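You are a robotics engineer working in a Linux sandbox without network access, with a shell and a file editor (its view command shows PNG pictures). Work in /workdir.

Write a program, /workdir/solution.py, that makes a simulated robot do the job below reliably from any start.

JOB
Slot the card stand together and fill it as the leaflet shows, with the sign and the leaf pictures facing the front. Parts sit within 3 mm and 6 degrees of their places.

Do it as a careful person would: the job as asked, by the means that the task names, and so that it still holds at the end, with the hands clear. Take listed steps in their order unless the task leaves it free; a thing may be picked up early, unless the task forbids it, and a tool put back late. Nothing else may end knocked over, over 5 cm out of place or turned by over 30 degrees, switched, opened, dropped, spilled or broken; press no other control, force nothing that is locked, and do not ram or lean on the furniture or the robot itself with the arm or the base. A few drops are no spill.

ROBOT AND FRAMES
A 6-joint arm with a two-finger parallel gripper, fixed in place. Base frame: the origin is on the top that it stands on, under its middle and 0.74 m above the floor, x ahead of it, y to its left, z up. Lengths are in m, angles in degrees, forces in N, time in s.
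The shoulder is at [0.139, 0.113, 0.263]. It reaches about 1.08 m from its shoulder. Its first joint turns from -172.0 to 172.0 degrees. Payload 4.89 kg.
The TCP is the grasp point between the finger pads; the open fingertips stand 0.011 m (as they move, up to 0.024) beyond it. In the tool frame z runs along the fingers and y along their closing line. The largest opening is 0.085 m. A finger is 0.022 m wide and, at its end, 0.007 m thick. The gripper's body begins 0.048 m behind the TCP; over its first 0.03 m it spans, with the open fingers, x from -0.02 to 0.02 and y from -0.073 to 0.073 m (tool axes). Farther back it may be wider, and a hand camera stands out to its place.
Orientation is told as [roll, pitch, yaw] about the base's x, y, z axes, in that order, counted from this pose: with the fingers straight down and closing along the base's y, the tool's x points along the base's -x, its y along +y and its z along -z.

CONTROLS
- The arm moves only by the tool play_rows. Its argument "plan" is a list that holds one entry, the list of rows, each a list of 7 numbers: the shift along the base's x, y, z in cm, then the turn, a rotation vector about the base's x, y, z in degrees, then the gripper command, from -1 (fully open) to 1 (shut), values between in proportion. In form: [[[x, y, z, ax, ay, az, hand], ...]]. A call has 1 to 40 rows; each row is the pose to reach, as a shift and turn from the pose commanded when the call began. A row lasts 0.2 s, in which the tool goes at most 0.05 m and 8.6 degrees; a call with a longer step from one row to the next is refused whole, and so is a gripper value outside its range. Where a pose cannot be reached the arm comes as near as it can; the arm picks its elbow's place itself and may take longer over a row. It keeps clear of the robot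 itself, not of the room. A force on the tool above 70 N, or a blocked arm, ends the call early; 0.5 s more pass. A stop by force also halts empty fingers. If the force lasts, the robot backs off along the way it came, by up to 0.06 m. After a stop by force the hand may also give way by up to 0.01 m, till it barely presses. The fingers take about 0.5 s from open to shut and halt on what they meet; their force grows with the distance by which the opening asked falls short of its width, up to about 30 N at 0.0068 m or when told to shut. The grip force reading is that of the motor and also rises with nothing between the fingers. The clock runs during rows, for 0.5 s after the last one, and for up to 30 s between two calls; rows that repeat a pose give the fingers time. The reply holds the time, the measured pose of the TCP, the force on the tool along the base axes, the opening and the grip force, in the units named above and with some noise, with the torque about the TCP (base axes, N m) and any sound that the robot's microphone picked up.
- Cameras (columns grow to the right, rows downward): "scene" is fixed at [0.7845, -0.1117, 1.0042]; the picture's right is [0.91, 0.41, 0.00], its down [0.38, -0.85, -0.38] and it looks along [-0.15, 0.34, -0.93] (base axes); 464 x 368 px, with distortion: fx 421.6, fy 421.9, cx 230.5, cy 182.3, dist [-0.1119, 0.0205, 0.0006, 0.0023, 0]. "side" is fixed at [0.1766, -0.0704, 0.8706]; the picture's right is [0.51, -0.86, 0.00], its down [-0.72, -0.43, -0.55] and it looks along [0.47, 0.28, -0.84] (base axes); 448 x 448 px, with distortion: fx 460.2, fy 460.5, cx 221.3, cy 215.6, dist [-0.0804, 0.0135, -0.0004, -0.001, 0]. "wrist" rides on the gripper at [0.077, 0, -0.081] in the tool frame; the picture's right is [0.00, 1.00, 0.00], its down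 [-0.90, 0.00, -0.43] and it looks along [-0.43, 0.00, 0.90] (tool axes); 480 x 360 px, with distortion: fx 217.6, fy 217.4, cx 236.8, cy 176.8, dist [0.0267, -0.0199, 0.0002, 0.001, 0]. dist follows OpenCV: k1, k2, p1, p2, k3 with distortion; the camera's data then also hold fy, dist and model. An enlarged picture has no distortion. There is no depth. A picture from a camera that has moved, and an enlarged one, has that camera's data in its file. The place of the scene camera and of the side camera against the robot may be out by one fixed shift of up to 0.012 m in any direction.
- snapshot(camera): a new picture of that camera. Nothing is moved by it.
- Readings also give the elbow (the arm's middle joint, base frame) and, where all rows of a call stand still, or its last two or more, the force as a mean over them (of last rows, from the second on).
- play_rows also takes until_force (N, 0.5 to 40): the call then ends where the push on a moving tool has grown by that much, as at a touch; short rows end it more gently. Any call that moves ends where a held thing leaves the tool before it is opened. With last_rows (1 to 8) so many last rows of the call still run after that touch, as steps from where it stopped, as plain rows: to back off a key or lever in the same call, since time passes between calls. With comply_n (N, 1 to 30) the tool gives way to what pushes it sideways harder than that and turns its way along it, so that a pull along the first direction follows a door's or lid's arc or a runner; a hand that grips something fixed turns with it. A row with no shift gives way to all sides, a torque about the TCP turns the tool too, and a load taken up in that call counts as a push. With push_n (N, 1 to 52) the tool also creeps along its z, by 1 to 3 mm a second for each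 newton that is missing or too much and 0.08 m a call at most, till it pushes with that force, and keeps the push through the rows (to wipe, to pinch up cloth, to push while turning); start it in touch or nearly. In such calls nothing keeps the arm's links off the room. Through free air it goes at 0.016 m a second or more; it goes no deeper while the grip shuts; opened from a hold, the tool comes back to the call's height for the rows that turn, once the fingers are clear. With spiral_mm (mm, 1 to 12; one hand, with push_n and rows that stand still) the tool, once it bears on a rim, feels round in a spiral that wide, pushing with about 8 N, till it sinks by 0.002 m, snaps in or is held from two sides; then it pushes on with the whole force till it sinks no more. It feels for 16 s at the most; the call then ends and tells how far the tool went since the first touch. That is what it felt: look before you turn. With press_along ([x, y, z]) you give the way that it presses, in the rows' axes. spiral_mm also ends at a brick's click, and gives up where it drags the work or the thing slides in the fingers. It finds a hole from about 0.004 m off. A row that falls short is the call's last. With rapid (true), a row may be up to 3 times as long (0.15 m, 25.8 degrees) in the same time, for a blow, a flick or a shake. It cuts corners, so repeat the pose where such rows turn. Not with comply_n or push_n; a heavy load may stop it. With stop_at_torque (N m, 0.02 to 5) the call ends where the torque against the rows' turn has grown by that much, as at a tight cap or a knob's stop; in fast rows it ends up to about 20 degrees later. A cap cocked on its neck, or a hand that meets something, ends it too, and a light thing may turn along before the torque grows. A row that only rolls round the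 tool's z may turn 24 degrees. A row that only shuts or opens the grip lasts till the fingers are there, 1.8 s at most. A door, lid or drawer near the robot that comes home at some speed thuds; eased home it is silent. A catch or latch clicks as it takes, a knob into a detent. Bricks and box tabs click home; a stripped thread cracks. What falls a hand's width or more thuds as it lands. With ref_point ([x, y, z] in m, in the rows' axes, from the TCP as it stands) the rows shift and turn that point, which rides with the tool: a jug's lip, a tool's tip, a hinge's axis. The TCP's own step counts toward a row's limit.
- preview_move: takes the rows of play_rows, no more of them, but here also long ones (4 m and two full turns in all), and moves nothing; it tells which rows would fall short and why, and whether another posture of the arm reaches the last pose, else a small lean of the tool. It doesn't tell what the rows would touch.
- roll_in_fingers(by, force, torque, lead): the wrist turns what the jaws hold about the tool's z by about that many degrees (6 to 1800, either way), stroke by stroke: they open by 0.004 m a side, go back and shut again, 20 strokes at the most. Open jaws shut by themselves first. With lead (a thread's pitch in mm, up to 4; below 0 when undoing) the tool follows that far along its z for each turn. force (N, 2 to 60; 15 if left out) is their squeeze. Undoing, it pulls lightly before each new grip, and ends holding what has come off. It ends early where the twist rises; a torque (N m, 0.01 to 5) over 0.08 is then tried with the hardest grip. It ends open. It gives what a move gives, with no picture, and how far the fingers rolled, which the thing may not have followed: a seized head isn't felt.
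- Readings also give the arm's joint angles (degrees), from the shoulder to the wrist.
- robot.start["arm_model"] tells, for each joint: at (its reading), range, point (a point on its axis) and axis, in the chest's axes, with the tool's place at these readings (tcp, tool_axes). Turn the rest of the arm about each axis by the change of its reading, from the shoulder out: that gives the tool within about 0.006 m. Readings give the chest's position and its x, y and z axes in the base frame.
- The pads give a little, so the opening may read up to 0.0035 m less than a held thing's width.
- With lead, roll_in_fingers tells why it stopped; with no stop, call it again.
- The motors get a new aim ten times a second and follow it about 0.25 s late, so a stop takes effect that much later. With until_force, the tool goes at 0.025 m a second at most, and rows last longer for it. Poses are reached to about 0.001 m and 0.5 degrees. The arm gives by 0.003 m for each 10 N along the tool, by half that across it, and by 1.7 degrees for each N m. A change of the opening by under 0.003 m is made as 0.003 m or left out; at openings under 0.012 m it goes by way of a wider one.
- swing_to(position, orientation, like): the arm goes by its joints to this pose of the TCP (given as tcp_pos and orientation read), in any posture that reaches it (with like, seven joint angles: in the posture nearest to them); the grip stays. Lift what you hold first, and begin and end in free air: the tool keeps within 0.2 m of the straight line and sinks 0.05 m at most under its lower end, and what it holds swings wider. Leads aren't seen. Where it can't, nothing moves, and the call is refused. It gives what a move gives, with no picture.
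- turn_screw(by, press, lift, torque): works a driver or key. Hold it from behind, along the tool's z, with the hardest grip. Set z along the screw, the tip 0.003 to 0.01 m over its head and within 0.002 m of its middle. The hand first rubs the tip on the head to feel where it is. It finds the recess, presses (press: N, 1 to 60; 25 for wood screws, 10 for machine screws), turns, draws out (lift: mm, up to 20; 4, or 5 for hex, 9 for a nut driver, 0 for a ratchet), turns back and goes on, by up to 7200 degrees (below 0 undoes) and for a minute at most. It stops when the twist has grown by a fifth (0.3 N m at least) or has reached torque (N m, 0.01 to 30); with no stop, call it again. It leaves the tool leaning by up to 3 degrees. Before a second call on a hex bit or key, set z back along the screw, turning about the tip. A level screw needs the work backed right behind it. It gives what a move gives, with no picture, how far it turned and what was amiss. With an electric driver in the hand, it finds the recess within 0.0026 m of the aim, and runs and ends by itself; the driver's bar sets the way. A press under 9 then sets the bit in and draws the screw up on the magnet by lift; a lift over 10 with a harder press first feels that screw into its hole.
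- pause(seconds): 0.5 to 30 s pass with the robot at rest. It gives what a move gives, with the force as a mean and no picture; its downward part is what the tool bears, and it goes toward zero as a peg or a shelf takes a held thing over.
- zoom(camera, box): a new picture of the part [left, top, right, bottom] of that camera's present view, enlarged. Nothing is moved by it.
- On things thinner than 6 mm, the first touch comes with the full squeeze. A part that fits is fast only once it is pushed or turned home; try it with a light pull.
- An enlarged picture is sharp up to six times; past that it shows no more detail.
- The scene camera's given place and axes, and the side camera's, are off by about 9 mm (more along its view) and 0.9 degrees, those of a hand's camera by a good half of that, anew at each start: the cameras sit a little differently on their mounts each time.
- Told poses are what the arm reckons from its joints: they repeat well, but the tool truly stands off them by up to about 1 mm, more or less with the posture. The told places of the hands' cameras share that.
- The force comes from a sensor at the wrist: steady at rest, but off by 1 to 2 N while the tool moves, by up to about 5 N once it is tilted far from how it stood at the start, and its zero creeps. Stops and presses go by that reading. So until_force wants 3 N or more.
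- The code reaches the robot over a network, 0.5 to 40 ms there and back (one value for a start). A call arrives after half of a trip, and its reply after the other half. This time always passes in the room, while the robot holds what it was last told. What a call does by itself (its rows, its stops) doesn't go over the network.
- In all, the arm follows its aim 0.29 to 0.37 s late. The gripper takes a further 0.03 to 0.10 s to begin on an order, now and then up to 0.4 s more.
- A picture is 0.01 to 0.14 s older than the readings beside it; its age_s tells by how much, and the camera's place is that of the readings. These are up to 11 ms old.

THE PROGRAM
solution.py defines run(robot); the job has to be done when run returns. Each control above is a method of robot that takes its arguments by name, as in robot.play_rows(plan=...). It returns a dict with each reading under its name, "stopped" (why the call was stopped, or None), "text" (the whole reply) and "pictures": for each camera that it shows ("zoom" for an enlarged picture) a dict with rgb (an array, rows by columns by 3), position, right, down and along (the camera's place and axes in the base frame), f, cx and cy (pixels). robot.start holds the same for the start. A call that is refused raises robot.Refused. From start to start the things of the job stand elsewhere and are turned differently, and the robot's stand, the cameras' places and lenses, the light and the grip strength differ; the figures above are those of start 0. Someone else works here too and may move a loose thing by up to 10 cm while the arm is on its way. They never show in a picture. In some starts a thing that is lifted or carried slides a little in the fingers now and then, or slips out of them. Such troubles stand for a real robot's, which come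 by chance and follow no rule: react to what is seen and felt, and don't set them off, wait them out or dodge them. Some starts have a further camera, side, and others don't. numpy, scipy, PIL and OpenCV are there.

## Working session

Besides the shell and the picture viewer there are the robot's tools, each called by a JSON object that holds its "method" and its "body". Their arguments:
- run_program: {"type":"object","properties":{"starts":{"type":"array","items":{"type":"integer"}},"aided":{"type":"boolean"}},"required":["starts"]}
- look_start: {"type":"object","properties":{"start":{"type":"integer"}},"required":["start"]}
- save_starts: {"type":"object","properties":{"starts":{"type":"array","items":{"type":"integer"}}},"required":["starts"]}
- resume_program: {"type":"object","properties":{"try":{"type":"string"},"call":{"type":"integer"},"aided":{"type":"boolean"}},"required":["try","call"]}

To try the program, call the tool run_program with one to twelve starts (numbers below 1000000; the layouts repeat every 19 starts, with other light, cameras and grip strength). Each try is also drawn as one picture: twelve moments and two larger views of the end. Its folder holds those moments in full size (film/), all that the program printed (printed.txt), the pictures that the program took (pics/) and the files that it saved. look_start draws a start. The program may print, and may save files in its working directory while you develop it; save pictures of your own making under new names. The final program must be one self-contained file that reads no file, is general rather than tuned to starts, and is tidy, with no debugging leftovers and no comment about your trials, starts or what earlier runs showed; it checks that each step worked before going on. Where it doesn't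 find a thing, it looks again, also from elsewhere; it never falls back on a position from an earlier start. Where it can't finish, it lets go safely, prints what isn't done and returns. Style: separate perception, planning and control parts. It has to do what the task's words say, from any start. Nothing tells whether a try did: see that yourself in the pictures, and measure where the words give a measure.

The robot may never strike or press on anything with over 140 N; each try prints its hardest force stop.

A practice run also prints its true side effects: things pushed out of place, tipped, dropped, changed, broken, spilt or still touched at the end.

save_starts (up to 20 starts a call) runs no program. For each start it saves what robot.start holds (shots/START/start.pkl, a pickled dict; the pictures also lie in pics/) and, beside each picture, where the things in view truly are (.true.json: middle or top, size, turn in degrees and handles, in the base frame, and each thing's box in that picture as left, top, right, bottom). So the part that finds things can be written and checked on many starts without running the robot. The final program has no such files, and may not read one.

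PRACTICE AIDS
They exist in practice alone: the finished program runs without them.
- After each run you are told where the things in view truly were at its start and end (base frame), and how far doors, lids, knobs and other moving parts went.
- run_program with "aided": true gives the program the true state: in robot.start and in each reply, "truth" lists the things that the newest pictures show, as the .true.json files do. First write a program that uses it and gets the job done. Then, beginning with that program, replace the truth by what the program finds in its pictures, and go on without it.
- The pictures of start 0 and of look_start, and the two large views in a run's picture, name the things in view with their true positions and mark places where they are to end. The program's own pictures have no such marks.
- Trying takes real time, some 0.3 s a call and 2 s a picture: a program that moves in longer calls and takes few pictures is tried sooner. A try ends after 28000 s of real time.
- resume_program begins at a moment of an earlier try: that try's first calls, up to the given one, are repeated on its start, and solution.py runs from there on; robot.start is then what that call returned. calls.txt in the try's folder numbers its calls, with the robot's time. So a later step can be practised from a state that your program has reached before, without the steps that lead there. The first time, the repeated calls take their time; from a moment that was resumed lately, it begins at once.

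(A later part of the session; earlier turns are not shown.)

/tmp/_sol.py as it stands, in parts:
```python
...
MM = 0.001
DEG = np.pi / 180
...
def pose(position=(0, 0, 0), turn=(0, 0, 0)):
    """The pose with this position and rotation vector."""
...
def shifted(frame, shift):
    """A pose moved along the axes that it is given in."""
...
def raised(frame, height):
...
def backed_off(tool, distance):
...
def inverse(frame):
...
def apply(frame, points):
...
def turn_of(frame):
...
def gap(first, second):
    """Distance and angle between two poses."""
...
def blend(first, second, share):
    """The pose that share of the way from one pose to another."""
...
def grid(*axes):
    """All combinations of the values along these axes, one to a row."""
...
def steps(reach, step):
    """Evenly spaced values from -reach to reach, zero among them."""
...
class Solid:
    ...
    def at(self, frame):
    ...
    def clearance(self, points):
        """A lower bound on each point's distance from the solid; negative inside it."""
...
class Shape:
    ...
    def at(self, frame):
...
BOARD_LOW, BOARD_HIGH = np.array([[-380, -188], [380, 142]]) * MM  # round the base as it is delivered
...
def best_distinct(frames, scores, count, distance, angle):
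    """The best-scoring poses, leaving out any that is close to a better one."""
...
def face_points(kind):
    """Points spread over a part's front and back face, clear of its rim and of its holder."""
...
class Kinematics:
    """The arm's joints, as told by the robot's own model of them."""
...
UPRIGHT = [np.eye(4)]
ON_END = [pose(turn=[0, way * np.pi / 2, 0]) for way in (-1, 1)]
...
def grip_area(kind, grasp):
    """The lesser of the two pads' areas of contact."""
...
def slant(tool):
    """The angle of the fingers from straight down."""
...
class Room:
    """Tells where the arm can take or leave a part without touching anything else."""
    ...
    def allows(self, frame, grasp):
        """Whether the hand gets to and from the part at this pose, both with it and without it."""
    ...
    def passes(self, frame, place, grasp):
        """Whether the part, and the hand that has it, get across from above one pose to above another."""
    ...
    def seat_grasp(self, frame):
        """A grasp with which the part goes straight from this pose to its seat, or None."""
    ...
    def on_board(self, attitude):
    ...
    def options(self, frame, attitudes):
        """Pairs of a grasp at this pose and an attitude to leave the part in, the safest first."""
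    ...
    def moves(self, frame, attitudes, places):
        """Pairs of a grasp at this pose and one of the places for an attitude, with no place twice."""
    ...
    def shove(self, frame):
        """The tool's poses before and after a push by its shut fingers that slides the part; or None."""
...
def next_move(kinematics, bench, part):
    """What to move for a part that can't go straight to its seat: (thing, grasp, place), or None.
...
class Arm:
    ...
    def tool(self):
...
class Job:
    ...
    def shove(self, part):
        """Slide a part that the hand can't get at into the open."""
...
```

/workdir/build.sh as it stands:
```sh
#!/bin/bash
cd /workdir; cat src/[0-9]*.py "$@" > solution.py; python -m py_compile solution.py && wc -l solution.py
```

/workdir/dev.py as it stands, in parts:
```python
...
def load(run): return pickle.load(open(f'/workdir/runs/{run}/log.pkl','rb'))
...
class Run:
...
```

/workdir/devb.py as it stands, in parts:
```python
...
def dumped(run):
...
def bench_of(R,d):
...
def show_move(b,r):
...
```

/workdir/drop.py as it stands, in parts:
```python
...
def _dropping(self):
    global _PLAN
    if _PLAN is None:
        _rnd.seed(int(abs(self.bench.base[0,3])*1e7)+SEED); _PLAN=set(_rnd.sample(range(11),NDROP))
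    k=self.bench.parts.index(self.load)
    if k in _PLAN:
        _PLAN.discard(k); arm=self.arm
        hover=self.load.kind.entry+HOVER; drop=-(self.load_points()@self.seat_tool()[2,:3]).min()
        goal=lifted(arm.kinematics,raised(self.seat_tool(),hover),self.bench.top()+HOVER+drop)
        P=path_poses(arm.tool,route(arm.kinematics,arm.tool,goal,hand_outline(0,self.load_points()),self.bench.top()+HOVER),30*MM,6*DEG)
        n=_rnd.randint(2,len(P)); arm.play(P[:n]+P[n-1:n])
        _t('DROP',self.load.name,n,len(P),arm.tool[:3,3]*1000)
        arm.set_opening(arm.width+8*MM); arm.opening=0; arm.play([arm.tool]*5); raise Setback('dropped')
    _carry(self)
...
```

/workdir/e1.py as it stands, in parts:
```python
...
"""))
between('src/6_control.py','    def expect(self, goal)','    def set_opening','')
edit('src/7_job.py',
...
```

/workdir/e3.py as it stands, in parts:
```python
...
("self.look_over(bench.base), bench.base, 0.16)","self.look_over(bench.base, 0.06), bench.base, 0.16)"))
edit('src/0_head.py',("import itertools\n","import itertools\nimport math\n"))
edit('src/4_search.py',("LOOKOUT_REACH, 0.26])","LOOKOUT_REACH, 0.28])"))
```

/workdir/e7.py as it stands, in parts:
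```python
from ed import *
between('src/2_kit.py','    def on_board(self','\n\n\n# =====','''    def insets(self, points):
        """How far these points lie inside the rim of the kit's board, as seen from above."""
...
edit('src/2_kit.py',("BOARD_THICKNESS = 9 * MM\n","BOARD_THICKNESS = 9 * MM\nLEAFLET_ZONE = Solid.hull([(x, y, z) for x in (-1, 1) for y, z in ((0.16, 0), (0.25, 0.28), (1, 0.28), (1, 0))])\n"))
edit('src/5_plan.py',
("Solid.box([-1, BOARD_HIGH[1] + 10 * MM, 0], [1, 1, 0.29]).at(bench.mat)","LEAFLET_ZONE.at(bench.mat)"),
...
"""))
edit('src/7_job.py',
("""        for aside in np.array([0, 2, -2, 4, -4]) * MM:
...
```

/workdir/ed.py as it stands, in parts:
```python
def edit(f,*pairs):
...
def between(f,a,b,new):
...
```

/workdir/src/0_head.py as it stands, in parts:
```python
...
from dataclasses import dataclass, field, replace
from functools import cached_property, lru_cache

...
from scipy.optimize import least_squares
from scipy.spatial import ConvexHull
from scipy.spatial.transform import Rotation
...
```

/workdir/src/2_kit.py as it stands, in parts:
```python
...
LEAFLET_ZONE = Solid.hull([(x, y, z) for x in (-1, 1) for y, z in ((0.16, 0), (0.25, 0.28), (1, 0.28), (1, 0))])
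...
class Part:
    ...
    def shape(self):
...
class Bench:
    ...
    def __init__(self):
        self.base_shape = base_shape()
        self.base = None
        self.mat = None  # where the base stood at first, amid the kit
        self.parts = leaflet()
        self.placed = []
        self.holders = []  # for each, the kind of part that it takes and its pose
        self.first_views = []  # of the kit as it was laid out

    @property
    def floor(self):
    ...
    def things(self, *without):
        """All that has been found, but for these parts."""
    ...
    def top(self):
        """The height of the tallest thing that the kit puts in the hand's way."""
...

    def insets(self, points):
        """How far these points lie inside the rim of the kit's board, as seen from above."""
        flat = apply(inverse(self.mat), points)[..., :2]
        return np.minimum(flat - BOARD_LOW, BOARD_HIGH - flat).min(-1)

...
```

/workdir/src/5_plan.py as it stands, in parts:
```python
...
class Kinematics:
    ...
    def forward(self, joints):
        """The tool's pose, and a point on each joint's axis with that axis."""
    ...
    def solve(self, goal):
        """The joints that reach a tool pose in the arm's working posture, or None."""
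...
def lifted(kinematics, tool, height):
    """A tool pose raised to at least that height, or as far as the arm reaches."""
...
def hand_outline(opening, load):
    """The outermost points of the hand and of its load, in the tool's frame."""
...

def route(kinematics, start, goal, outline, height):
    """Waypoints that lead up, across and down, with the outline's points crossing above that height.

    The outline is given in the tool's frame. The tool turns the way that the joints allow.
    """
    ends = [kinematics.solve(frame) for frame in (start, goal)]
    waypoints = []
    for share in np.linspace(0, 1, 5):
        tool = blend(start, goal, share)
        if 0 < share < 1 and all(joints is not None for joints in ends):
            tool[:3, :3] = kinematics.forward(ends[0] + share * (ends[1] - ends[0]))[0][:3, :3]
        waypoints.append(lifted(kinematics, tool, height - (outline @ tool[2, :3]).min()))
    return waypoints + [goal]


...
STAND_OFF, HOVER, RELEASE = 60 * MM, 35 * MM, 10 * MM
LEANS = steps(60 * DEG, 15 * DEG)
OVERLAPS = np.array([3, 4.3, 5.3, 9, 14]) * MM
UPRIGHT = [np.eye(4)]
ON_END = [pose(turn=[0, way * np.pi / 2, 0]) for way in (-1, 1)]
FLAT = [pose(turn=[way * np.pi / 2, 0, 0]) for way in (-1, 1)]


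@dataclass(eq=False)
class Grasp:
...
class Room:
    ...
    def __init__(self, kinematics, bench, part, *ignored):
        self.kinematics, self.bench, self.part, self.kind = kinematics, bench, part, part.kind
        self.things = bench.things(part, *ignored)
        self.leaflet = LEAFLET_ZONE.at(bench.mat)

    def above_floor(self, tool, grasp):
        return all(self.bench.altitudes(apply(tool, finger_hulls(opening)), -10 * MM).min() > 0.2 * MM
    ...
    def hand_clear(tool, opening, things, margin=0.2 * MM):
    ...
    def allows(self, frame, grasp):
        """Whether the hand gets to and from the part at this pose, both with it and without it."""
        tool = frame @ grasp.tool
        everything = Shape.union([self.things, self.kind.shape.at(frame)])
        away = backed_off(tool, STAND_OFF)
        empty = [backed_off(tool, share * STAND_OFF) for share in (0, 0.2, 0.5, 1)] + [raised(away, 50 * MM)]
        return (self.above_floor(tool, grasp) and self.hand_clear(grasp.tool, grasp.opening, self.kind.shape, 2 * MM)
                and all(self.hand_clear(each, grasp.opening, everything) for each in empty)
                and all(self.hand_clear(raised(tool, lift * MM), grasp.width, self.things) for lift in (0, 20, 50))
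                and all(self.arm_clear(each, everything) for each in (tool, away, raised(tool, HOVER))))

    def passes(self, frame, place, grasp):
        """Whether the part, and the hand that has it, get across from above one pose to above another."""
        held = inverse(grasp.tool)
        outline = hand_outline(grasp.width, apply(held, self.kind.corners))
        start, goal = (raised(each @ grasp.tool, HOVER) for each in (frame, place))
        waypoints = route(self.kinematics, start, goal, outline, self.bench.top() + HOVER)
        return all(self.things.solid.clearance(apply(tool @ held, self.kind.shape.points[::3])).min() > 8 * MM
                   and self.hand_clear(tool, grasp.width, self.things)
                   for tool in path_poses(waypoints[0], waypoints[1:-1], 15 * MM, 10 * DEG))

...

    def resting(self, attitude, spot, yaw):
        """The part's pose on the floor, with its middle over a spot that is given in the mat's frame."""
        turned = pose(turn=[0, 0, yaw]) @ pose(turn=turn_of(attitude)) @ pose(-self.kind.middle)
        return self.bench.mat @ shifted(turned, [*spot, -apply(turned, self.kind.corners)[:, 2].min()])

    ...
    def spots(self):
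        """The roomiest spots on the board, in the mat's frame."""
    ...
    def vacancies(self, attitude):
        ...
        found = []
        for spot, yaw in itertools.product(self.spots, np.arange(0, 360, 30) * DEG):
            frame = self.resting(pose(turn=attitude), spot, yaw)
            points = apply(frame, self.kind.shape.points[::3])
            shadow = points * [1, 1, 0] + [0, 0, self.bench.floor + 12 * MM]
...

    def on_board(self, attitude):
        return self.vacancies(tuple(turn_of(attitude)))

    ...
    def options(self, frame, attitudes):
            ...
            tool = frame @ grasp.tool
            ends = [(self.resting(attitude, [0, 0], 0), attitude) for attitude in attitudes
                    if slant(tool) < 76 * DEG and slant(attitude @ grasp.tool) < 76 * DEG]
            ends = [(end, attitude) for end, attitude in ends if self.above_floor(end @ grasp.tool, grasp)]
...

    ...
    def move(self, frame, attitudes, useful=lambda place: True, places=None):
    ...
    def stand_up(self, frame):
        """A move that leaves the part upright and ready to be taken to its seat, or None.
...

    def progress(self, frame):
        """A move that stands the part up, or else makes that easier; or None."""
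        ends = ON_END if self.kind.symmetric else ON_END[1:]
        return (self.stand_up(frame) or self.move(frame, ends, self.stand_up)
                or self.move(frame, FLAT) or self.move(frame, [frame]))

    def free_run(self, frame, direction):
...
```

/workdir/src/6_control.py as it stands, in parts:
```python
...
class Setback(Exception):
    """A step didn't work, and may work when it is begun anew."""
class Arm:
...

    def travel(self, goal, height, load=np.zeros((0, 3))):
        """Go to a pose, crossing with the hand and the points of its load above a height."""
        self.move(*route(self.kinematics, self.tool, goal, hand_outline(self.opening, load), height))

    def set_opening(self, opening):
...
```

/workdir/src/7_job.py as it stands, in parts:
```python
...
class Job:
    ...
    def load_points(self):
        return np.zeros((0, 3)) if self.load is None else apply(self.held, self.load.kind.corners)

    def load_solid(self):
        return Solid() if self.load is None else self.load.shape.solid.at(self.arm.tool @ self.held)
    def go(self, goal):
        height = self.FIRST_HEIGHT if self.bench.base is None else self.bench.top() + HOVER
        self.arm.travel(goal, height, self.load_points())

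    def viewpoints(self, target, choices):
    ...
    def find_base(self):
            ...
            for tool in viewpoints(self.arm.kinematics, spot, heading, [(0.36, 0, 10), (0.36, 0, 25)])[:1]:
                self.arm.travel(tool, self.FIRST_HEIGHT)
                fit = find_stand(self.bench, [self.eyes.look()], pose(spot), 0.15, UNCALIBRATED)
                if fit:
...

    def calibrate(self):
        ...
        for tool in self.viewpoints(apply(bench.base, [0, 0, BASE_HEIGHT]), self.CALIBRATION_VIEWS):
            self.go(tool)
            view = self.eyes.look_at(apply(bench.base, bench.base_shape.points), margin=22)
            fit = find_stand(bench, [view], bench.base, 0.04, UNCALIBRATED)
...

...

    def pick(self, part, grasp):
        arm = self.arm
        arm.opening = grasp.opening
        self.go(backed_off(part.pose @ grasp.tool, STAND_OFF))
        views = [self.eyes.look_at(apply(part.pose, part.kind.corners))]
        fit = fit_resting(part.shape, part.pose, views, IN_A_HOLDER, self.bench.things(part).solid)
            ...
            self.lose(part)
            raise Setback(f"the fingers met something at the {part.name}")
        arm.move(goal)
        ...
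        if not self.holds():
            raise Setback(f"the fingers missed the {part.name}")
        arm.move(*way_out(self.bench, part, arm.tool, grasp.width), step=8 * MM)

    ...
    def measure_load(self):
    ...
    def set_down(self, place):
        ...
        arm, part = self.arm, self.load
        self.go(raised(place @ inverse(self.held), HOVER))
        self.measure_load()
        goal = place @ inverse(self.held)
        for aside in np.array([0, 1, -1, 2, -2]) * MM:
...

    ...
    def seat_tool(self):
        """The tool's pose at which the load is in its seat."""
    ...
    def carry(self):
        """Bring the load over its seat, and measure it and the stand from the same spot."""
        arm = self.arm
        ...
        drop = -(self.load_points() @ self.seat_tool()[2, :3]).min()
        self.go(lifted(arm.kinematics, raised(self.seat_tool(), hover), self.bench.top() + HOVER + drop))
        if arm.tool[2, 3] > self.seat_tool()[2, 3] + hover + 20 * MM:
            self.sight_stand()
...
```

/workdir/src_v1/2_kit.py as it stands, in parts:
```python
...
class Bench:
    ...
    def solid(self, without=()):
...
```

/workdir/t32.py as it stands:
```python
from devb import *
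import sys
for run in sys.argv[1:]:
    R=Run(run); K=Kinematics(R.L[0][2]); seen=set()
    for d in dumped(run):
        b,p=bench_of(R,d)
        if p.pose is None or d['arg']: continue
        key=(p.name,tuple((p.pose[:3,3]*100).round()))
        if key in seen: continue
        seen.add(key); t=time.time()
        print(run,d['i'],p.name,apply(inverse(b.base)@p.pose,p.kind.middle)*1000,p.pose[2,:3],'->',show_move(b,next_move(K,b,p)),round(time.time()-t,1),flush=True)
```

```bash
cd /workdir && cat > t44.py <<'E'
from devb import *
import sys
run=sys.argv[1]; R=Run(run); K=Kinematics(R.L[0][2]); D=[d for d in dumped(run) if not d['arg']]
d=D[-1] if len(sys.argv)<3 else [x for x in D if x['i']==int(sys.argv[2])][0]
b,p=bench_of(R,d)
room=Room(K,b,p); fr=p.pose
print([ (s*1000).round() for s in room.spots])
for q in b.parts:
    if q not in b.placed: print(q.name,apply(inverse(b.base)@q.pose,q.kind.middle)*1000)
for g,a in itertools.islice(room.options(fr,ON_END),24):
    pl=[x for x in room.on_board(a)]
    ok=[x for x in pl if room.allows(x,g)]
    print(round(slant(fr@g.tool)/DEG),round(slant(a@g.tool)/DEG),g.tool[:3,3]*1000,round(grip_area(p.kind,g)*1e6),len(pl),len(ok),sum(room.passes(fr,x,g) for x in ok[:12]))
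for g,pl in itertools.islice(room.moves(fr,ON_END,room.on_board),30):
    t=time.time(); o=list(itertools.islice(room.options(pl,UPRIGHT),24))
    print(round(slant(fr@g.tool)/DEG),apply(inverse(b.mat)@pl,p.kind.middle)*1000,pl[2,:3],len(o),room.seat_grasp(pl) is not None,round(time.time()-t,1),flush=True)
E
python t44.py 027_start46
```

```text
[array([230., -28.]), array([140., -28.]), array([180., -28.]), array([270., -28.]), array([-120., -118.]), array([  90., -118.]), array([-220.,   72.]), array([-180.,   72.]), array([-140.,   72.]), array([310., -28.]), array([ -80., -118.]), array([  50., -118.]), array([ -40., -118.]), array([240., -68.]), array([  10., -118.]), array([ 240., -118.]), array([-240.,    2.]), array([-240.,  -58.]), array([110.,  82.]), array([210.,  82.]), array([250.,  82.]), array([290.,  82.]), array([170.,  82.]), array([110.,  -8.])]
yellow card box [180.3  -28.09   8.4 ]
green card box [-220.45 -117.42   39.32]
purple card box [304.91  35.61  39.3 ]
15 75 [26.15 -9.49 39.  ] 225 122 0 0
15 75 [ 26.15 -14.49  39.  ] 126 122 0 0
15 75 [ 26.15 -18.19  39.  ] 47 122 0 0
15 75 [ 26.15 -19.19  39.  ] 32 122 0 0
15 75 [35.28 -9.49 39.  ] 225 122 0 0
15 75 [ 35.28 -14.49  39.  ] 126 122 0 0
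15 75 [ 35.28 -18.19  39.  ] 47 122 0 0
15 75 [ 35.28 -19.19  39.  ] 32 122 0 0
```

```bash
cd /workdir && cp -r src src_v2 && cat > e8.py <<'E'
from ed import *
edit('src/2_kit.py',
('''        self.first_views = []  # of the kit as it was laid out
''','''        self.first_views = []  # of the kit as it was laid out
        self.foiled = []  # tool poses that were tried and didn't work
'''),
('''    def insets(self, points):''','''    def skyline(self, load, points):
        """The height at which each point of the hand and its load clears the things near it."""
        tops = self.things(load).points[::2]
        away = np.linalg.norm(points[:, None, :2] - tops[:, :2], axis=2)
        return (tops[:, 2] + 25 * MM - 2 * np.maximum(away - 30 * MM, 0)).max(1)

    def insets(self, points):'''))
between('src/5_plan.py','def route(kinematics','# ====','''def route(kinematics, start, goal, outline, skyline):
    """Waypoints that lead up, across and down, turning the tool the way that the joints allow.

    The outline is given in the tool's frame; its points cross at the heights that `skyline` gives for them.
    """
    ends = [kinematics.solve(frame) for frame in (start, goal)]
    waypoints = []
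    for share in np.linspace(0, 1, 9):
        tool = blend(start, goal, share)
        if 0 < share < 1 and all(joints is not None for joints in ends):
            tool[:3, :3] = kinematics.forward(ends[0] + share * (ends[1] - ends[0]))[0][:3, :3]
        waypoints.append(lifted(kinematics, tool, (skyline(apply(tool, outline)) - outline @ tool[2, :3]).max()))
    return waypoints + [goal]


''')
E
cat ed.py
```

```text
def edit(f,*pairs):
    s=open(f).read()
    for a,b in pairs:
        assert s.count(a)==1,(f,a,s.count(a))
        s=s.replace(a,b)
    open(f,'w').write(s)
def between(f,a,b,new):
    s=open(f).read(); i=s.index(a); j=len(s) if b is None else s.index(b,i)
    open(f,'w').write(s[:i]+new+s[j:])
```

```bash
cd /workdir && cat > e8.py <<'E'
from ed import *
edit('src/2_kit.py',
('''        self.first_views = []  # of the kit as it was laid out
''','''        self.first_views = []  # of the kit as it was laid out
        self.foiled = []  # tool poses that were tried and didn't work
'''),
('''    def insets(self, points):''','''    def skyline(self, load, points):
        """The height at which each point of the hand and its load clears the things near it."""
        tops = self.things(load).points[::2]
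        away = np.linalg.norm(points[:, None, :2] - tops[:, :2], axis=2)
        return (tops[:, 2] + 25 * MM - 2 * np.maximum(away - 30 * MM, 0)).max(1)

    def insets(self, points):'''))
between('src/5_plan.py','def route(kinematics','# ====','''def route(kinematics, start, goal, outline, skyline):
    """Waypoints that lead up, across and down, turning the tool the way that the joints allow.

    The outline is given in the tool's frame. Its points cross at the heights that `skyline` gives them.
    """
    ends = [kinematics.solve(frame) for frame in (start, goal)]
    waypoints = []
    for share in np.linspace(0, 1, max(5, int(gap(start, goal)[0] / (35 * MM)))):
        tool = blend(start, goal, share)
        if 0 < share < 1 and all(joints is not None for joints in ends):
            tool[:3, :3] = kinematics.forward(ends[0] + share * (ends[1] - ends[0]))[0][:3, :3]
        waypoints.append(lifted(kinematics, tool, np.max(skyline(apply(tool, outline)) - outline @ tool[2, :3])))
    return waypoints + [goal]


''')
edit('src/5_plan.py',
('''LEANS = steps(60 * DEG, 15 * DEG)
''','''LEANS, MOST_SLANT = steps(60 * DEG, 15 * DEG), 76 * DEG
'''),
('''        return (self.above_floor(tool, grasp) and self.hand_clear(grasp.tool, grasp.opening, self.kind.shape, 2 * MM)
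''','''        return (slant(tool) < MOST_SLANT and self.above_floor(tool, grasp)
                and not any(np.less(gap(tool, foiled), [8 * MM, 10 * DEG]).all() for foiled in self.bench.foiled)
                and self.hand_clear(grasp.tool, grasp.opening, self.kind.shape, 2 * MM)
'''),
('''        waypoints = route(self.kinematics, start, goal, outline, self.bench.top() + HOVER)
''','''        waypoints = route(self.kinematics, start, goal, outline, lambda _: self.crossing)
'''),
('''        self.leaflet = LEAFLET_ZONE.at(bench.mat)
''','''        self.leaflet = LEAFLET_ZONE.at(bench.mat)
        self.crossing = bench.top() + HOVER
'''),
('''        for spot, yaw in itertools.product(self.spots, np.arange(0, 360, 30) * DEG):
            frame = self.resting(pose(turn=attitude), spot, yaw)
''','''        for rank, turns in sorted(itertools.product(range(len(self.spots)), range(12)), key=sum):
            frame = self.resting(pose(turn=attitude), self.spots[rank], turns * 210 * DEG)
'''),
('''                    if slant(tool) < 76 * DEG and slant(attitude @ grasp.tool) < 76 * DEG]''',
 '''                    if max(slant(tool), slant(attitude @ grasp.tool)) < MOST_SLANT]'''),
('''    def progress(self, frame):
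        """A move that stands the part up, or else makes that easier; or None."""
        ends = ON_END if self.kind.symmetric else ON_END[1:]
        return (self.stand_up(frame) or self.move(frame, ends, self.stand_up)
                or self.move(frame, FLAT) or self.move(frame, [frame]))
''','''    def rear_up(self, frame):
        """A move that stands the part up, or else on an end from which it can be stood up; or None."""
        return self.stand_up(frame) or self.move(frame, ON_END if self.kind.symmetric else ON_END[1:], self.stand_up)

    def progress(self, frame):
        """A move that rears the part up, or else makes that easier; or None."""
        def elsewhere(place):
            return np.linalg.norm(apply(place, self.kind.middle) - apply(frame, self.kind.middle)) > 50 * MM

        return (self.rear_up(frame) or self.move(frame, FLAT, self.rear_up)
                or self.move(frame, FLAT, elsewhere) or self.move(frame, [frame], elsewhere))
'''))
edit('src/6_control.py',
('''    def travel(self, goal, height, load=np.zeros((0, 3))):
        """Go to a pose, crossing with the hand and the points of its load above a height."""
        self.move(*route(self.kinematics, self.tool, goal, hand_outline(self.opening, load), height))
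''','''    def travel(self, goal, skyline, load):
        """Go to a pose, crossing with the hand and the points of its load above a skyline."""
        self.move(*route(self.kinematics, self.tool, goal, hand_outline(self.opening, load), skyline))
'''))
edit('src/7_job.py',
('''apply(self.held, self.load.kind.corners)

    def load_solid''','''apply(self.held, self.load.shape.points[::2])

    def load_solid'''),
('''        self.arm.travel(goal, height, self.load_points())
''','''        self.arm.travel(goal, lambda _: height, self.load_points())
'''),
('''                self.arm.travel(tool, self.FIRST_HEIGHT)
''','''                self.go(tool)
'''),
('''    def pick(self, part, grasp):
        arm = self.arm
        arm.opening = grasp.opening
        self.go(backed_off(part.pose @ grasp.tool, STAND_OFF))
''','''    def foiled(self, tool, reason):
        """The setback at a tool pose that shall not be planned again."""
        self.bench.foiled.append(tool)
        return Setback(reason)

    def approach(self, goal, near):
        """Go to a pose near the goal, and check that the arm got there."""
        self.go(near)
        if gap(self.arm.tool, near)[0] > 5 * MM:
            raise self.foiled(goal, "the arm fell short")

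    def pick(self, part, grasp):
        arm, goal = self.arm, part.pose @ grasp.tool
        arm.opening = grasp.opening
        self.approach(goal, backed_off(goal, STAND_OFF))
'''),
('''            raise Setback(f"the fingers met something at the {part.name}")''','''            raise self.foiled(goal, f"the fingers met something at the {part.name}")'''),
('''            raise Setback(f"the fingers missed the {part.name}")''','''            raise self.foiled(goal, f"the fingers missed the {part.name}")'''),
('''        self.go(raised(place @ inverse(self.held), HOVER))
        self.measure_load()
''','''        self.approach(place @ self.grasp.tool, raised(place @ inverse(self.held), HOVER))
        self.measure_load()
'''),
('''        """Bring the load over its seat, and measure it and the stand from the same spot."""''',
 '''        """Bring the load over its seat by a low way, and measure it and the stand from the same spot."""'''),
('''        self.go(lifted(arm.kinematics, raised(self.seat_tool(), hover), self.bench.top() + HOVER + drop))
''','''        goal = lifted(arm.kinematics, raised(self.seat_tool(), hover), self.bench.top() + HOVER + drop)
        arm.travel(goal, partial(self.bench.skyline, self.load), self.load_points())
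'''))
edit('src/0_head.py',('cached_property, lru_cache','cached_property, lru_cache, partial'))
edit('drop.py',('self.load_points()),self.bench.top()+HOVER),30','self.load_points()),partial(self.bench.skyline,self.load)),30'))
E
python e8.py && head -30 dev.py && ./build.sh && python t30.py && time python t32.py 027_start46 027_start44
```

```text
import glob,pickle,cv2,numpy as np,os
np.set_printoptions(precision=2,suppress=True,linewidth=170)
_src=''.join(open(f).read() for f in sorted(glob.glob('/workdir/src/[0-9]*.py')))
open('/tmp/_sol.py','w').write(_src)
exec(compile(_src,'/tmp/_sol.py','exec'))
from mont import mont
def overlay(view,placed,others=Solid(),scale=2,img=None,col=(0,255,0)):
    im=cv2.resize(view.rgb[:,:,::-1],None,fx=scale,fy=scale,interpolation=cv2.INTER_CUBIC) if img is None else img
    s=view.visible(placed,others)
    if s.any():
        px,n=view.across(placed.points[s],placed.tangents[s]); o=view.find_edges(px,n,2.5)
        for p,k in zip(px,o):
            cv2.circle(im,tuple(int(v) for v in ((p+.5)*scale-.5)*16),20,col if abs(k)<1.2 else (0,0,255),-1,cv2.LINE_AA,4)
    return im
def fmt(T): return np.r_[T[:3,3]*1000,turn_of(T)/DEG]
def tool_of(l):
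    T=np.eye(4); T[:3,:3]=l['R']; T[:3,3]=l['p']; return T
def load(run): return pickle.load(open(f'/workdir/runs/{run}/log.pkl','rb'))
def shots(run):
    out=[]; last=None
    for i,(n,k,r) in enumerate(load(run)):
        if 'tcp_pos' in r: last=r
        if n in('snapshot','zoom'):
            out.append(dict(i=i,cam=k['camera'],box=k.get('box'),pic=list(r['pictures'].values())[0],tool=pose(last['tcp_pos'])@orientation_of(last),width=last['width'],truth=r.get('truth')))
    return out
def bgr(s): return s['pic']['rgb'][:,:,::-1].copy()
def pv(t): return pose(np.array(t[:3])*MM,np.array(t[3:])*DEG)
class Run:
    def __init__(s,run):
        import re
2167 solution.py
[(0, 10, 0), (0, 10, 0), (0, 0, 0), (0, 0, 0), (0, 0, 0), (0, 0, 0), (0, 0, 0), (23, 0, 0), (8, 36, 0), (0, 0, 0), (30, -12, 0)] 3.6
[(0, 10, 0), (0, 10, 0), (0, 0, 0), (0, 0, 0), (0, 0, 0), (0, 0, 0), (0, 0, 0), (8, 0, 0), (0, 24, 0), (0, 0, 0), (14, 0, 0)] 1.3
[(0, 10, 0), (0, 10, 0), (0, 0, 0), (0, 0, 0), (0, 0, 0), (0, 0, 0), (0, 0, 0), (8, 0, 0), (0, 24, 0), (0, 0, 0), (14, 0, 0)] 1.2
[(0, 10, 0), (0, 10, 0), (0, 0, 0), (0, 0, 0), (0, 0, 0), (0, 0, 0), (0, 0, 0), (26, 0, 0), (8, 36, 0), (0, 0, 0), (30, -12, 0)] 3.5
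[(0, 10, 0), (0, 10, 0), (0, 0, 0), (0, 0, 0), (0, 0, 0), (0, 0, 0), (0, 0, 0), (26, 0, 0), (8, 36, 0), (0, 0, 0), (30, -12, 0)] 3.4
plain rail 1 ('plain rail 1', np.False_, 60, 15, 75, 47, array([125.  ,  -2.02,  68.  ,  90.73, -52.38,  90.73]), array([54.34, 18.65, 30.  ])) 7.9
plain rail 1 ('plain rail 1', np.True_, 6, 15, 75, 306, array([-220., -118.,    0.,    0.,    0.,  -60.]), array([76.02,  0.  , 48.57])) 4.9
  ready
left stepped side ('left stepped side', np.False_, 37, 45, 45, 61, array([-135.,  -24.,    0.,    0.,    0.,   90.]), array([ 46.68,  17.72, 111.84])) 2.3
  ready
red card box ('red card box', np.False_, 78, 30, 60, 191, array([-253.77, -137.5 ,   54.  , -110.4 ,  -29.58, -110.4 ]), array([45.61, 10.78, 39.  ])) 4.0
red card box ('red card box', np.True_, 15, 45, 45, 292, array([ 180.,  -28.,    0.,   -0.,   -0., -150.]), array([28.28, -0.  , 84.65])) 2.2
  ready
027_start46 277 yellow card box [152.77  74.    17.18] [ 0.   -0.97 -0.22] -> None 70.8
027_start46 295 yellow card box [173.07  29.79  21.88] [-0.   -1.    0.01] -> None 70.5
027_start46 313 yellow card box [153.64  48.35  22.08] [ 0. -1.  0.] -> None 48.6
027_start46 331 yellow card box [171.18  -6.04  16.79] [-0.   -0.98  0.21] -> None 74.8
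027_start46 383 yellow card box [178.53 -28.17   8.35] [ 0. -1.  0.] -> ('purple card box', 'faces', 15, 30, 30, 281, array([-180.08,   72.45,   39.48]), array([0., 0., 1.])) 61.2
027_start46 1237 yellow card box [182.26 -43.07  15.66] [ 0.   -0.98 -0.18] -> ('purple card box', 'faces', 15, 30, 30, 281, array([-180.08,   72.45,   39.48]), array([0., 0., 1.])) 78.3
027_start44 135 sign rail [ -0.13 -60.54  54.37] [-0.   -0.68  0.73] -> ('sign rail', 'faces', 6, 45, 15, 284, array([229.88, -27.57,  29.96]), array([0., 0., 1.])) 2.6
027_start44 302 plain rail 4 [-230.01   72.96   29.87] [ 0.  0. -1.] -> ('plain rail 4', 'faces', 6, 45, 45, 488, array([-220.05, -118.43,   68.15]), array([1., 0., 0.])) 5.9
real	6m54.875s
user	6m53.027s
sys	0m2.263s
```

```bash
cd /workdir && sed -i 's/ON_END/ATT/g; s/^room=Room/ATT=eval(os.environ.get("A","ON_END"))\nroom=Room/' t44.py && A=FLAT timeout 500 python t44.py 027_start46 383 | head -60
```

```text
[array([230., -28.]), array([140., -28.]), array([180., -28.]), array([270., -28.]), array([-120., -118.]), array([  90., -118.]), array([-220.,   72.]), array([-180.,   72.]), array([-140.,   72.]), array([310., -28.]), array([ -80., -118.]), array([  50., -118.]), array([ -40., -118.]), array([240., -68.]), array([  10., -118.]), array([ 240., -118.]), array([-240.,    2.]), array([-240.,  -58.]), array([110.,  82.]), array([210.,  82.]), array([250.,  82.]), array([290.,  82.]), array([170.,  82.]), array([110.,  -8.])]
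yellow card box [178.53 -28.17   8.35]
green card box [-220.45 -117.42   39.32]
purple card box [304.91  35.61  39.3 ]
0 0 [  2.28 -15.8   39.  ] 117 8 1 1
0 0 [ 11.41 -15.8   39.  ] 117 8 1 1
15 15 [26.15 -9.49 39.  ] 225 8 1 1
0 0 [  2.28 -16.8   39.  ] 88 8 1 1
15 15 [35.28 -9.49 39.  ] 225 8 1 1
0 0 [ 11.41 -16.8   39.  ] 88 8 1 1
15 15 [44.41 -9.49 39.  ] 205 8 1 1
0 0 [  2.28 -18.1   39.  ] 58 8 1 1
15 15 [ 26.15 -14.49  39.  ] 126 8 1 1
0 0 [ 11.41 -18.1   39.  ] 58 8 1 1
15 15 [ 35.28 -14.49  39.  ] 126 8 1 1
15 15 [ 44.41 -14.49  39.  ] 112 8 1 1
15 15 [ 26.15 -18.19  39.  ] 47 8 1 1
15 15 [ 35.28 -18.19  39.  ] 47 8 1 1
15 15 [ 44.41 -18.19  39.  ] 47 8 1 1
15 15 [ 26.15 -19.19  39.  ] 32 8 1 1
15 15 [ 35.28 -19.19  39.  ] 32 8 1 1
15 15 [ 44.41 -19.19  39.  ] 32 8 1 1
0 [180.  -28.    7.5] [ 0. -1.  0.] 0 False 0.8
```

```bash
cd /workdir && cat > e9.py <<'E'
from ed import *
between('src/5_plan.py','    def resting(self','    def on_board','''    def resting(self, attitude, yaw=0.0):
        """The part's pose on the middle of the board, in the mat's frame."""
        turned = pose(turn=[0, 0, yaw]) @ pose(turn=turn_of(attitude)) @ pose(-self.kind.middle)
        return raised(turned, -apply(turned, self.kind.corners)[:, 2].min())

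    @cached_property
    def leeway(self):
        """For each cell of the board, the distance to the nearest thing as seen from above."""
        cells = apply(self.bench.mat, grid(*BOARD_CELLS, [20 * MM]))
        distances, _ = KDTree(self.things.points[:, :2]).query(cells[:, :2])
        return (distances * (self.things.solid.clearance(cells) > 0)).reshape(len(BOARD_CELLS[0]), -1)

    @lru_cache(maxsize=20)
    def vacancies(self, attitude):
        """Poses at which the part, turned by this vector, has room on the board even if it topples.

        The roomy ones come first, in a mixed order so that the first few differ.
        """
        spots, frames, rooms = grid(*(cells[::2] for cells in BOARD_CELLS)), [], []
        for yaw in np.arange(0, 360, 30) * DEG:
            frame = self.resting(pose(turn=attitude), yaw)
            body = apply(frame, np.vstack([self.kind.shape.points[::3], face_points(self.kind)[0][::23]]))[:, :2]
            toppled = np.outer([-1, 1], frame[:2, 1]) * apply(frame, self.kind.middle)[2]
            low, high = (spots + extreme(np.vstack([body, toppled]), 0) for extreme in (np.min, np.max))
            inset = np.minimum(low - BOARD_LOW, BOARD_HIGH - high).min(1)
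            cells = np.round((spots[inset > 5 * MM, None] + body - BOARD_LOW) / BOARD_CELL).astype(int)
            rooms.append(np.minimum(self.leeway[cells[..., 0], cells[..., 1]].min(1), inset[inset > 5 * MM] + 5 * MM))
            frames += [self.bench.mat @ shifted(frame, [*spot, 0]) for spot in spots[inset > 5 * MM]]
        rooms = np.concatenate(rooms)
        merits = (rooms > 9 * MM) * (np.minimum(rooms, 25 * MM) + 3 * MM * np.random.default_rng(0).random(len(rooms)))
        return best_distinct(np.array(frames), merits, 140, 50 * MM, 20 * DEG)

''')
edit('src/5_plan.py',
('ends = [(self.resting(attitude, [0, 0], 0), attitude) for','ends = [(self.bench.mat @ self.resting(attitude), attitude) for'),
('''FLAT = [pose(turn=[way * np.pi / 2, 0, 0]) for way in (-1, 1)]
''','''FLAT = [pose(turn=[way * np.pi / 2, 0, 0]) for way in (-1, 1)]
BOARD_CELL = 4 * MM
BOARD_CELLS = [np.arange(low, high, BOARD_CELL) for low, high in zip(BOARD_LOW, BOARD_HIGH)]
'''))
edit('src/0_head.py',('import ConvexHull','import ConvexHull, KDTree'))
edit('t44.py',('print([ (s*1000).round() for s in room.spots])\n','t=time.time(); V=room.on_board(ATT[0]); print(len(V),time.time()-t,[(*(apply(inverse(b.mat)@v,p.kind.middle)[:2]*1000).round().astype(int).tolist(),) for v in V[:30]])\n'))
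E
python e9.py && A=FLAT timeout 500 python t44.py 027_start46 383 | head -40; time python t32.py 027_start46
```

```text
13 0.9555633068084717 [(-156, 84), (-164, 84), (28, -140), (-76, -140), (-20, -140), (-28, -140), (44, -140), (-84, -140), (292, -28), (156, -28), (316, -28), (260, -28), (188, -28)]
yellow card box [178.53 -28.17   8.35]
green card box [-220.45 -117.42   39.32]
purple card box [304.91  35.61  39.3 ]
0 0 [  2.28 -15.8   39.  ] 117 13 5 5
0 0 [ 11.41 -15.8   39.  ] 117 13 4 4
15 15 [26.15 -9.49 39.  ] 225 13 3 3
0 0 [  2.28 -16.8   39.  ] 88 13 5 5
15 15 [35.28 -9.49 39.  ] 225 13 3 3
0 0 [ 11.41 -16.8   39.  ] 88 13 4 4
15 15 [44.41 -9.49 39.  ] 205 13 5 5
0 0 [  2.28 -18.1   39.  ] 58 13 5 5
15 15 [ 26.15 -14.49  39.  ] 126 13 4 4
0 0 [ 11.41 -18.1   39.  ] 58 13 4 4
15 15 [ 35.28 -14.49  39.  ] 126 13 4 4
15 15 [ 44.41 -14.49  39.  ] 112 13 5 5
15 15 [ 26.15 -18.19  39.  ] 47 13 4 4
15 15 [ 35.28 -18.19  39.  ] 47 13 4 4
15 15 [ 44.41 -18.19  39.  ] 47 13 5 5
15 15 [ 26.15 -19.19  39.  ] 32 13 4 4
15 15 [ 35.28 -19.19  39.  ] 32 13 4 4
15 15 [ 44.41 -19.19  39.  ] 32 13 5 5
0 [-156.    84.     7.5] [ 0. -1.  0.] 0 False 0.7
0 [ -76.  -140.     7.5] [ 0. -1.  0.] 0 False 0.2
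0 [ -20.  -140.     7.5] [ 0. -1.  0.] 0 False 0.2
0 [  44.  -140.     7.5] [ 0. -1.  0.] 0 False 0.2
0 [188.  -28.    7.5] [ 0. -1.  0.] 0 False 0.2
027_start46 277 yellow card box [152.77  74.    17.18] [ 0.   -0.97 -0.22] -> ('yellow card box', 'edges', 78, 20, 15, 32, array([-148.68, -131.64,    7.98]), array([ 0., -1.,  0.])) 20.6
027_start46 295 yellow card box [173.07  29.79  21.88] [-0.   -1.    0.01] -> ('yellow card box', 'edges', 78, 15, 15, 158, array([-172.68, -131.57,    7.98]), array([ 0., -1.,  0.])) 19.2
027_start46 313 yellow card box [153.64  48.35  22.08] [ 0. -1.  0.] -> ('yellow card box', 'edges', 78, 0, 0, 263, array([-172.68, -131.57,    7.98]), array([ 0., -1.,  0.])) 22.2
027_start46 331 yellow card box [171.18  -6.04  16.79] [-0.   -0.98  0.21] -> ('yellow card box', 'edges', 79, 15, 15, 47, array([-196.05,   84.5 ,   16.44]), array([-0.  , -0.98,  0.21])) 11.6
027_start46 383 yellow card box [178.53 -28.17   8.35] [ 0. -1.  0.] -> ('yellow card box', 'edges', 78, 0, 0, 117, array([-156.05,   84.38,    7.98]), array([ 0., -1.,  0.])) 22.8
027_start46 1237 yellow card box [182.26 -43.07  15.66] [ 0.   -0.98 -0.18] -> ('yellow card box', 'edges', 78, 18, 15, 225, array([ -20.71, -140.02,    7.98]), array([ 0., -1.,  0.])) 24.2
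real	2m2.492s
user	2m0.658s
sys	0m2.104s
```

```bash
cd /workdir && cat > t50.py <<'E'
from devb import *
import sys
for run in sys.argv[1:]:
    R=Run(run); K=Kinematics(R.L[0][2]); seen=set()
    for d in dumped(run):
        b,p=bench_of(R,d)
        if p.pose is None or d['arg']: continue
        key=(p.name,tuple((p.pose[:3,3]*30).round()))
        if key in seen: continue
        seen.add(key); t=time.time(); out=[]
        head=f'{run} {d["i"]} {p.name} {(apply(inverse(b.base)@p.pose,p.kind.middle)*1000).round()} {p.pose[2,:3].round(1)}'
        for n in range(5):
            if Room(K,b,p).seat_grasp(p.pose): out.append('READY'); break
            r=next_move(K,b,p)
            if r is None: out.append('shove' if Room(K,b,p).shove(p.pose) else 'NONE'); break
            s=show_move(b,r); out.append(f'{"" if r[0] is p else s[0]+" "}{s[1][0]}{s[3]}/{s[4]}a{s[5]}@{s[6][0]:.0f},{s[6][1]:.0f}{"EFU"[abs(s[7]).argmax()]}')
            r[0].pose=r[2]
        print(head,' '.join(out),f'{time.time()-t:.0f}s',flush=True)
E
ls runs/*/dump.pkl | wc -l; (timeout 560 python t50.py 027_start46 027_start44 027_start45 027_start47 027_start48 027_start49 > /tmp/a.txt 2>&1 &) ; timeout 560 python t50.py 022_start38 022_start39 022_start40 022_start41 022_start42 022_start43 > /tmp/b.txt 2>&1; sleep 5; cat /tmp/a.txt /tmp/b.txt
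```

```text
32
027_start46 277 yellow card box [153.  74.  17.] [ 0.  -1.  -0.2] e20/15a32@-149,-132F e45/45a176@204,-37E f30/60a281@-181,-132U READY 31s
027_start46 295 yellow card box [173.  30.  22.] [-0. -1.  0.] e15/15a158@-173,-132F e45/45a176@-213,-115E READY 29s
027_start46 313 yellow card box [154.  48.  22.] [ 0. -1.  0.] e0/0a263@-173,-132F e45/45a176@-213,-115E READY 29s
022_start39 77 right stepped side [-71. -29.  40.] [0.  0.8 0.6] e25/30a97@-135,-23U READY 4s
022_start39 117 right stepped side [-162.  -23.   74.] [-0.  -0.4  0.9] f29/15a225@-135,-23U READY 3s
022_start41 211 plain rail 2 [-296.   63.   17.] [ 0. -1.  0.] plain rail 4 f0/0a351@43,-131U e45/45a124@-85,-107E f45/45a292@-157,-130U READY 46s
022_start41 495 purple card box [155. -17.  16.] [0.  1.  0.2] e19/75a126@-172,-108E f45/45a292@-148,-132U READY 13s
022_start41 520 purple card box [-219. -118.   54.] [ 1. -0.  0.] f45/45a292@-189,60U READY 3s
022_start41 544 purple card box [-196. -118.   39.] [ 0. -0.  1.] f0/0a351@-189,60U READY 4s
022_start41 588 purple card box [117. -20.  27.] [ 0.2 -1.   0.2] e26/75a56@-132,-108E f45/45a292@-100,-124U READY 16s
022_start42 268 plain rail 4 [-217.  151.    4.] [-0. -1.  0.] e45/45a22@-234,15E READY 6s
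```

```bash
cd /workdir && cat /tmp/a.txt | tail -3; cat > t51.py <<'E'
from devb import *
import sys,cProfile,pstats,signal
run=sys.argv[1]; R=Run(run); K=Kinematics(R.L[0][2]); d=[d for d in dumped(run) if not d['arg'] and d['i']==int(sys.argv[2])][0]
b,p=bench_of(R,d)
def h(*a): raise KeyboardInterrupt
signal.signal(signal.SIGALRM,h); signal.alarm(200)
pr=cProfile.Profile(); pr.enable()
try:
    for n in range(4):
        t=time.time()
        if Room(K,b,p).seat_grasp(p.pose): break
        r=next_move(K,b,p); print(show_move(b,r),time.time()-t,flush=True); r[0].pose=r[2]
except KeyboardInterrupt: pass
pr.disable(); pstats.Stats(pr).sort_stats('cumtime').print_stats(32)
E
python t51.py 027_start46 331 | cut -c1-150
```

```text
027_start46 277 yellow card box [153.  74.  17.] [ 0.  -1.  -0.2] e20/15a32@-149,-132F e45/45a176@204,-37E f30/60a281@-181,-132U READY 31s
027_start46 295 yellow card box [173.  30.  22.] [-0. -1.  0.] e15/15a158@-173,-132F e45/45a176@-213,-115E READY 29s
027_start46 313 yellow card box [154.  48.  22.] [ 0. -1.  0.] e0/0a263@-173,-132F e45/45a176@-213,-115E READY 29s
('yellow card box', 'edges', 79, 15, 15, 47, array([-196.05,   84.5 ,   16.44]), array([-0.  , -0.98,  0.21])) 16.30398178100586
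('yellow card box', 'edges', 78, 46, 45, 63, array([-212.63, -115.45,   54.48]), array([-1.,  0.,  0.])) 12.866414308547974
         10929658 function calls (10929580 primitive calls) in 29.406 seconds

   Ordered by: cumulative time
   List reduced from 349 to 32 due to restriction <32>

   ncalls  tottime  percall  cumtime  percall filename:lineno(function)
    61/10    0.000    0.000   29.346    2.935 {built-in method builtins.next}
        2    0.000    0.000   27.491   13.745 /tmp/_sol.py:1638(next_move)
        2    0.000    0.000   27.485   13.742 /tmp/_sol.py:1587(progress)
      9/7    0.000    0.000   27.483    3.926 /tmp/_sol.py:1571(move)
     12/9    0.000    0.000   27.483    3.054 /tmp/_sol.py:1573(<genexpr>)
       13    0.002    0.000   27.364    2.105 /tmp/_sol.py:1561(moves)
        2    0.000    0.000   16.627    8.314 /tmp/_sol.py:1583(rear_up)
        9    0.434    0.048   13.884    1.543 /tmp/_sol.py:1544(options)
    26294    0.040    0.000   11.467    0.000 {built-in method builtins.all}
     2712    0.084    0.000    9.306    0.003 /tmp/_sol.py:1467(allows)
       12    0.020    0.002    8.855    0.738 /tmp/_sol.py:1558(<genexpr>)
        4    0.000    0.000    8.175    2.044 /tmp/_sol.py:1575(stand_up)
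   345271    1.524    0.000    5.589    0.000 /tmp/_sol.py:30(pose)
    27869    0.089    0.000    5.389    0.000 /tmp/_sol.py:144(clearance)
     7457    0.650    0.000    5.241    0.001 /tmp/_sol.py:1451(hand_clear)
      659    0.319    0.000    4.544    0.007 /tmp/_sol.py:1241(solve)
      589    0.009    0.000    4.519    0.008 /tmp/_sol.py:1458(arm_clear)
    21609    0.136    0.000    3.949    0.000 /tmp/_sol.py:1399(edge_grasps)
   291896    3.944    0.000    3.944    0.000 {method 'reduce' of 'numpy.ufunc' objects}
        3    0.010    0.003    3.733    1.244 /tmp/_sol.py:1535(on_board)
        3    0.666    0.222    3.723    1.241 /tmp/_sol.py:1515(vacancies)
     6259    0.013    0.000    3.399    0.001 /tmp/_sol.py:1476(<genexpr>)
    12628    0.198    0.000    3.253    0.000 /tmp/_sol.py:1503(resting)
      528    0.002    0.000    3.071    0.006 /tmp/_sol.py:1478(<genexpr>)
    19769    0.894    0.000    2.948    0.000 /tmp/_sol.py:69(turn_of)
    27869    1.184    0.000    2.715    0.000 /tmp/_sol.py:140(heights)
    46037    0.048    0.000    2.524    0.000 {method 'max' of 'numpy.ndarray' objects}
   345271    2.424    0.000    2.424    0.000 {Rodrigues}
     6860    0.086    0.000    2.403    0.000 /tmp/_sol.py:1415(grip_area)
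    22928    0.052    0.000    2.401    0.000 /tmp/_sol.py:1447(above_floor)
    62952    0.134    0.000    2.317    0.000 /tmp/_sol.py:1448(<genexpr>)
```

```bash
cd /workdir && (timeout 570 python t50.py 027_start46 027_start44 027_start45 027_start47 027_start48 027_start49 > /tmp/a.txt 2>&1 &  timeout 570 python t50.py $(ls -d runs/01[4-9]*/dump.pkl | cut -d/ -f2) > /tmp/b.txt 2>&1; wait); cat /tmp/a.txt /tmp/b.txt
```

```text
027_start46 277 yellow card box [153.  74.  17.] [ 0.  -1.  -0.2] e20/15a32@-149,-132F e45/45a176@204,-37E f30/60a281@-181,-132U READY 52s
027_start46 295 yellow card box [173.  30.  22.] [-0. -1.  0.] e15/15a158@-173,-132F e45/45a176@-213,-115E READY 50s
027_start46 313 yellow card box [154.  48.  22.] [ 0. -1.  0.] e0/0a263@-173,-132F e45/45a176@-213,-115E READY 51s
027_start46 331 yellow card box [171.  -6.  17.] [-0.  -1.   0.2] e15/15a47@-196,84F e46/45a63@-213,-115E READY 37s
027_start46 383 yellow card box [179. -28.   8.] [ 0. -1.  0.] e0/0a117@-156,84F e45/45a176@-204,85E READY 63s
027_start46 1237 yellow card box [182. -43.  16.] [ 0.  -1.  -0.2] e18/15a225@-21,-140F e30/60a191@204,-37E f30/60a281@51,-132U READY 52s
027_start44 135 sign rail [ -0. -61.  54.] [-0.  -0.7  0.7] f45/15a284@212,-12U READY 4s
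027_start44 302 plain rail 4 [-230.   73.   30.] [ 0.  0. -1.] f45/45a488@-236,12E f45/45a292@-236,-4U READY 17s
027_start48 300 red card box [178. -66.  39.] [-0. -0. -1.] green card box f30/30a54@-99,-124U f30/60a281@-205,83E f15/75a306@-236,42U READY 123s
014_start26 49 right stepped side [-101.  -42.   29.] [-0.  -1.  -0.2] e60/30a72@180,-28E f45/45a277@-135,-23U READY 21s
014_start26 83 right stepped side [-113.  -66.   24.] [-0.3 -0.9  0. ] left stepped side f0/0a297@220,-12U e41/30a72@-188,60E READY 96s
014_start28 91 left stepped side [-73. -13.  35.] [-0.   1.   0.2] e2/75a86@164,-27U READY 12s
014_start28 126 left stepped side [ -85. -170.    3.] [-0.  1. -0.] e45/45a22@-135,-24U READY 3s
014_start28 340 red card box [ 18. -92.  31.] [ 0.  -0.8  0.7] e58/45a22@-211,-117E READY 19s
015_start30 313 green card box [191.  18.  19.] [-0.2 -1.  -0.1] e55/45a162@204,-33E f30/60a281@-164,-131U READY 20s
015_start30 334 green card box [236. -37.  55.] [ 1.  0. -0.] f30/60a281@-100,-122U READY 5s
015_start32 163 plain rail 2 [-258.   -5.   39.] [ 0.2 -0.  -1. ] f36/45a488@-236,-84E f45/45a292@-76,-116U READY 17s
015_start34 87 left stepped side [-155.   -4.   22.] [-0. -1.  0.] e30/60a25@-188,60U READY 12s
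015_start34 120 left stepped side [-130.   30.   31.] [0.1 1.  0.2] e47/30a97@-135,-25U READY 5s
015_start34 413 purple card box [156. -23.  15.] [0.  1.  0.2] e19/75a126@-130,-103E f45/45a292@-155,-127U READY 19s
015_start34 435 purple card box [-115. -125.   54.] [-1. -0. -0.] f45/45a292@-155,-127U READY 6s
015_start34 457 purple card box [230. -25.  39.] [-0.  0. -1.] f45/45a292@-241,-54E f45/45a292@-192,66U READY 14s
016_start29 61 right stepped side [-56.   5.  35.] [ 0.1 -1.  -0.1] shove 32s
016_start31 61 right stepped side [64. -0. 33.] [-0.  1.  0.] e15/75a32@-36,-108E f45/45a277@-135,-23U READY 24s
016_start31 81 right stepped side [177. -26.  65.] [-1.  0.  0.] f45/45a322@-135,-23U READY 3s
016_start31 301 plain rail 4 [-20.   1. 132.] [ 0.   0.7 -0.7] f62/45a292@-228,12E f45/45a292@44,-132U READY 24s
016_start31 322 plain rail 4 [-111. -128.   68.] [-1. -0. -0.] f45/45a292@44,-132U READY 7s
016_start32 287 red card box [147. -12.  47.] [-0.7 -0.8  0.1] e11/60a166@-212,-116E READY 10s
016_start32 309 red card box [-113. -126.   54.] [-1.  0.  0.] f45/45a292@-100,-124U READY 3s
016_start33 185 plain rail 2 [-295.  -59.   17.] [-0.  1. -0.] e45/45a108@-156,-132E f45/45a292@-76,-116U READY 13s
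016_start33 218 plain rail 2 [-278.  -92.   17.] [-0.  1. -0.] e60/30a135@-156,-132E f45/45a292@-76,-116U READY 13s
016_start33 338 red card box [186. -35.  12.] [0.  1.  0.1] green card box f0/0a351@-188,60U e15/15a32@-163,-132F e45/45a176@-236,-60E READY 51s
017_start33 85 left stepped side [-105.    6.   27.] [ 0.  -1.  -0.2] e61/30a72@-188,60E f45/45a277@-135,-24U READY 28s
017_start34 241 plain rail 3 [-295.   -2.   17.] [ 0.  1. -0.] e45/45a124@-229,10E f45/45a292@45,-130U READY 17s
017_start34 263 plain rail 3 [-280.    1.   17.] [ 0.  1. -0.] e45/45a88@-229,10E f45/45a292@-237,-30U READY 11s
017_start34 302 plain rail 3 [-159.  -91.   18.] [-0.1  1.  -0.2] e52/30a135@-229,10E f45/45a292@45,-130U READY 19s
017_start34 324 plain rail 3 [-109. -130.   68.] [-1. -0. -0.] f45/45a292@45,-130U READY 6s
017_start35 297 red card box [153. -61.  39.] [ 0. -0.  1.] f0/0a146@-189,60U READY 4s
017_start36 240 plain rail 3 [-24.  32. 131.] [ 0.  -0.8  0.6] f59/30a331@44,-132U READY 5s
017_start36 360 yellow card box [203.   7.  54.] [-1.  0.  0.] f15/15a306@-237,-61E READY 13s
017_start36 383 yellow card box [-111. -132.   54.] [-1. -0.  0.] f45/45a292@-101,-125U READY 3s
017_start36 412 yellow card box [-109. -129.   54.] [-1. -0.  0.] f30/60a302@-101,-125U READY 5s
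017_start37 61 right stepped side [21. -8. 33.] [-0.  1.  0.] e15/75a29@164,-28U READY 6s
017_start37 94 right stepped side [144. -69.  25.] [ 0.  -0.9  0.3] f70/0a76@-135,-22U READY 3s
017_start37 254 left stepped side [-192.  -10.   45.] [ 0.  -0.9  0.4] e36/30a97@-135,-22U READY 3s
017_start37 287 left stepped side [174. -88.  19.] [0.  1.  0.3] e45/30a20@-135,-22U READY 4s
```

```bash
cd /workdir && ./build.sh rec.py drop.py
```

```text
2261 solution.py
```

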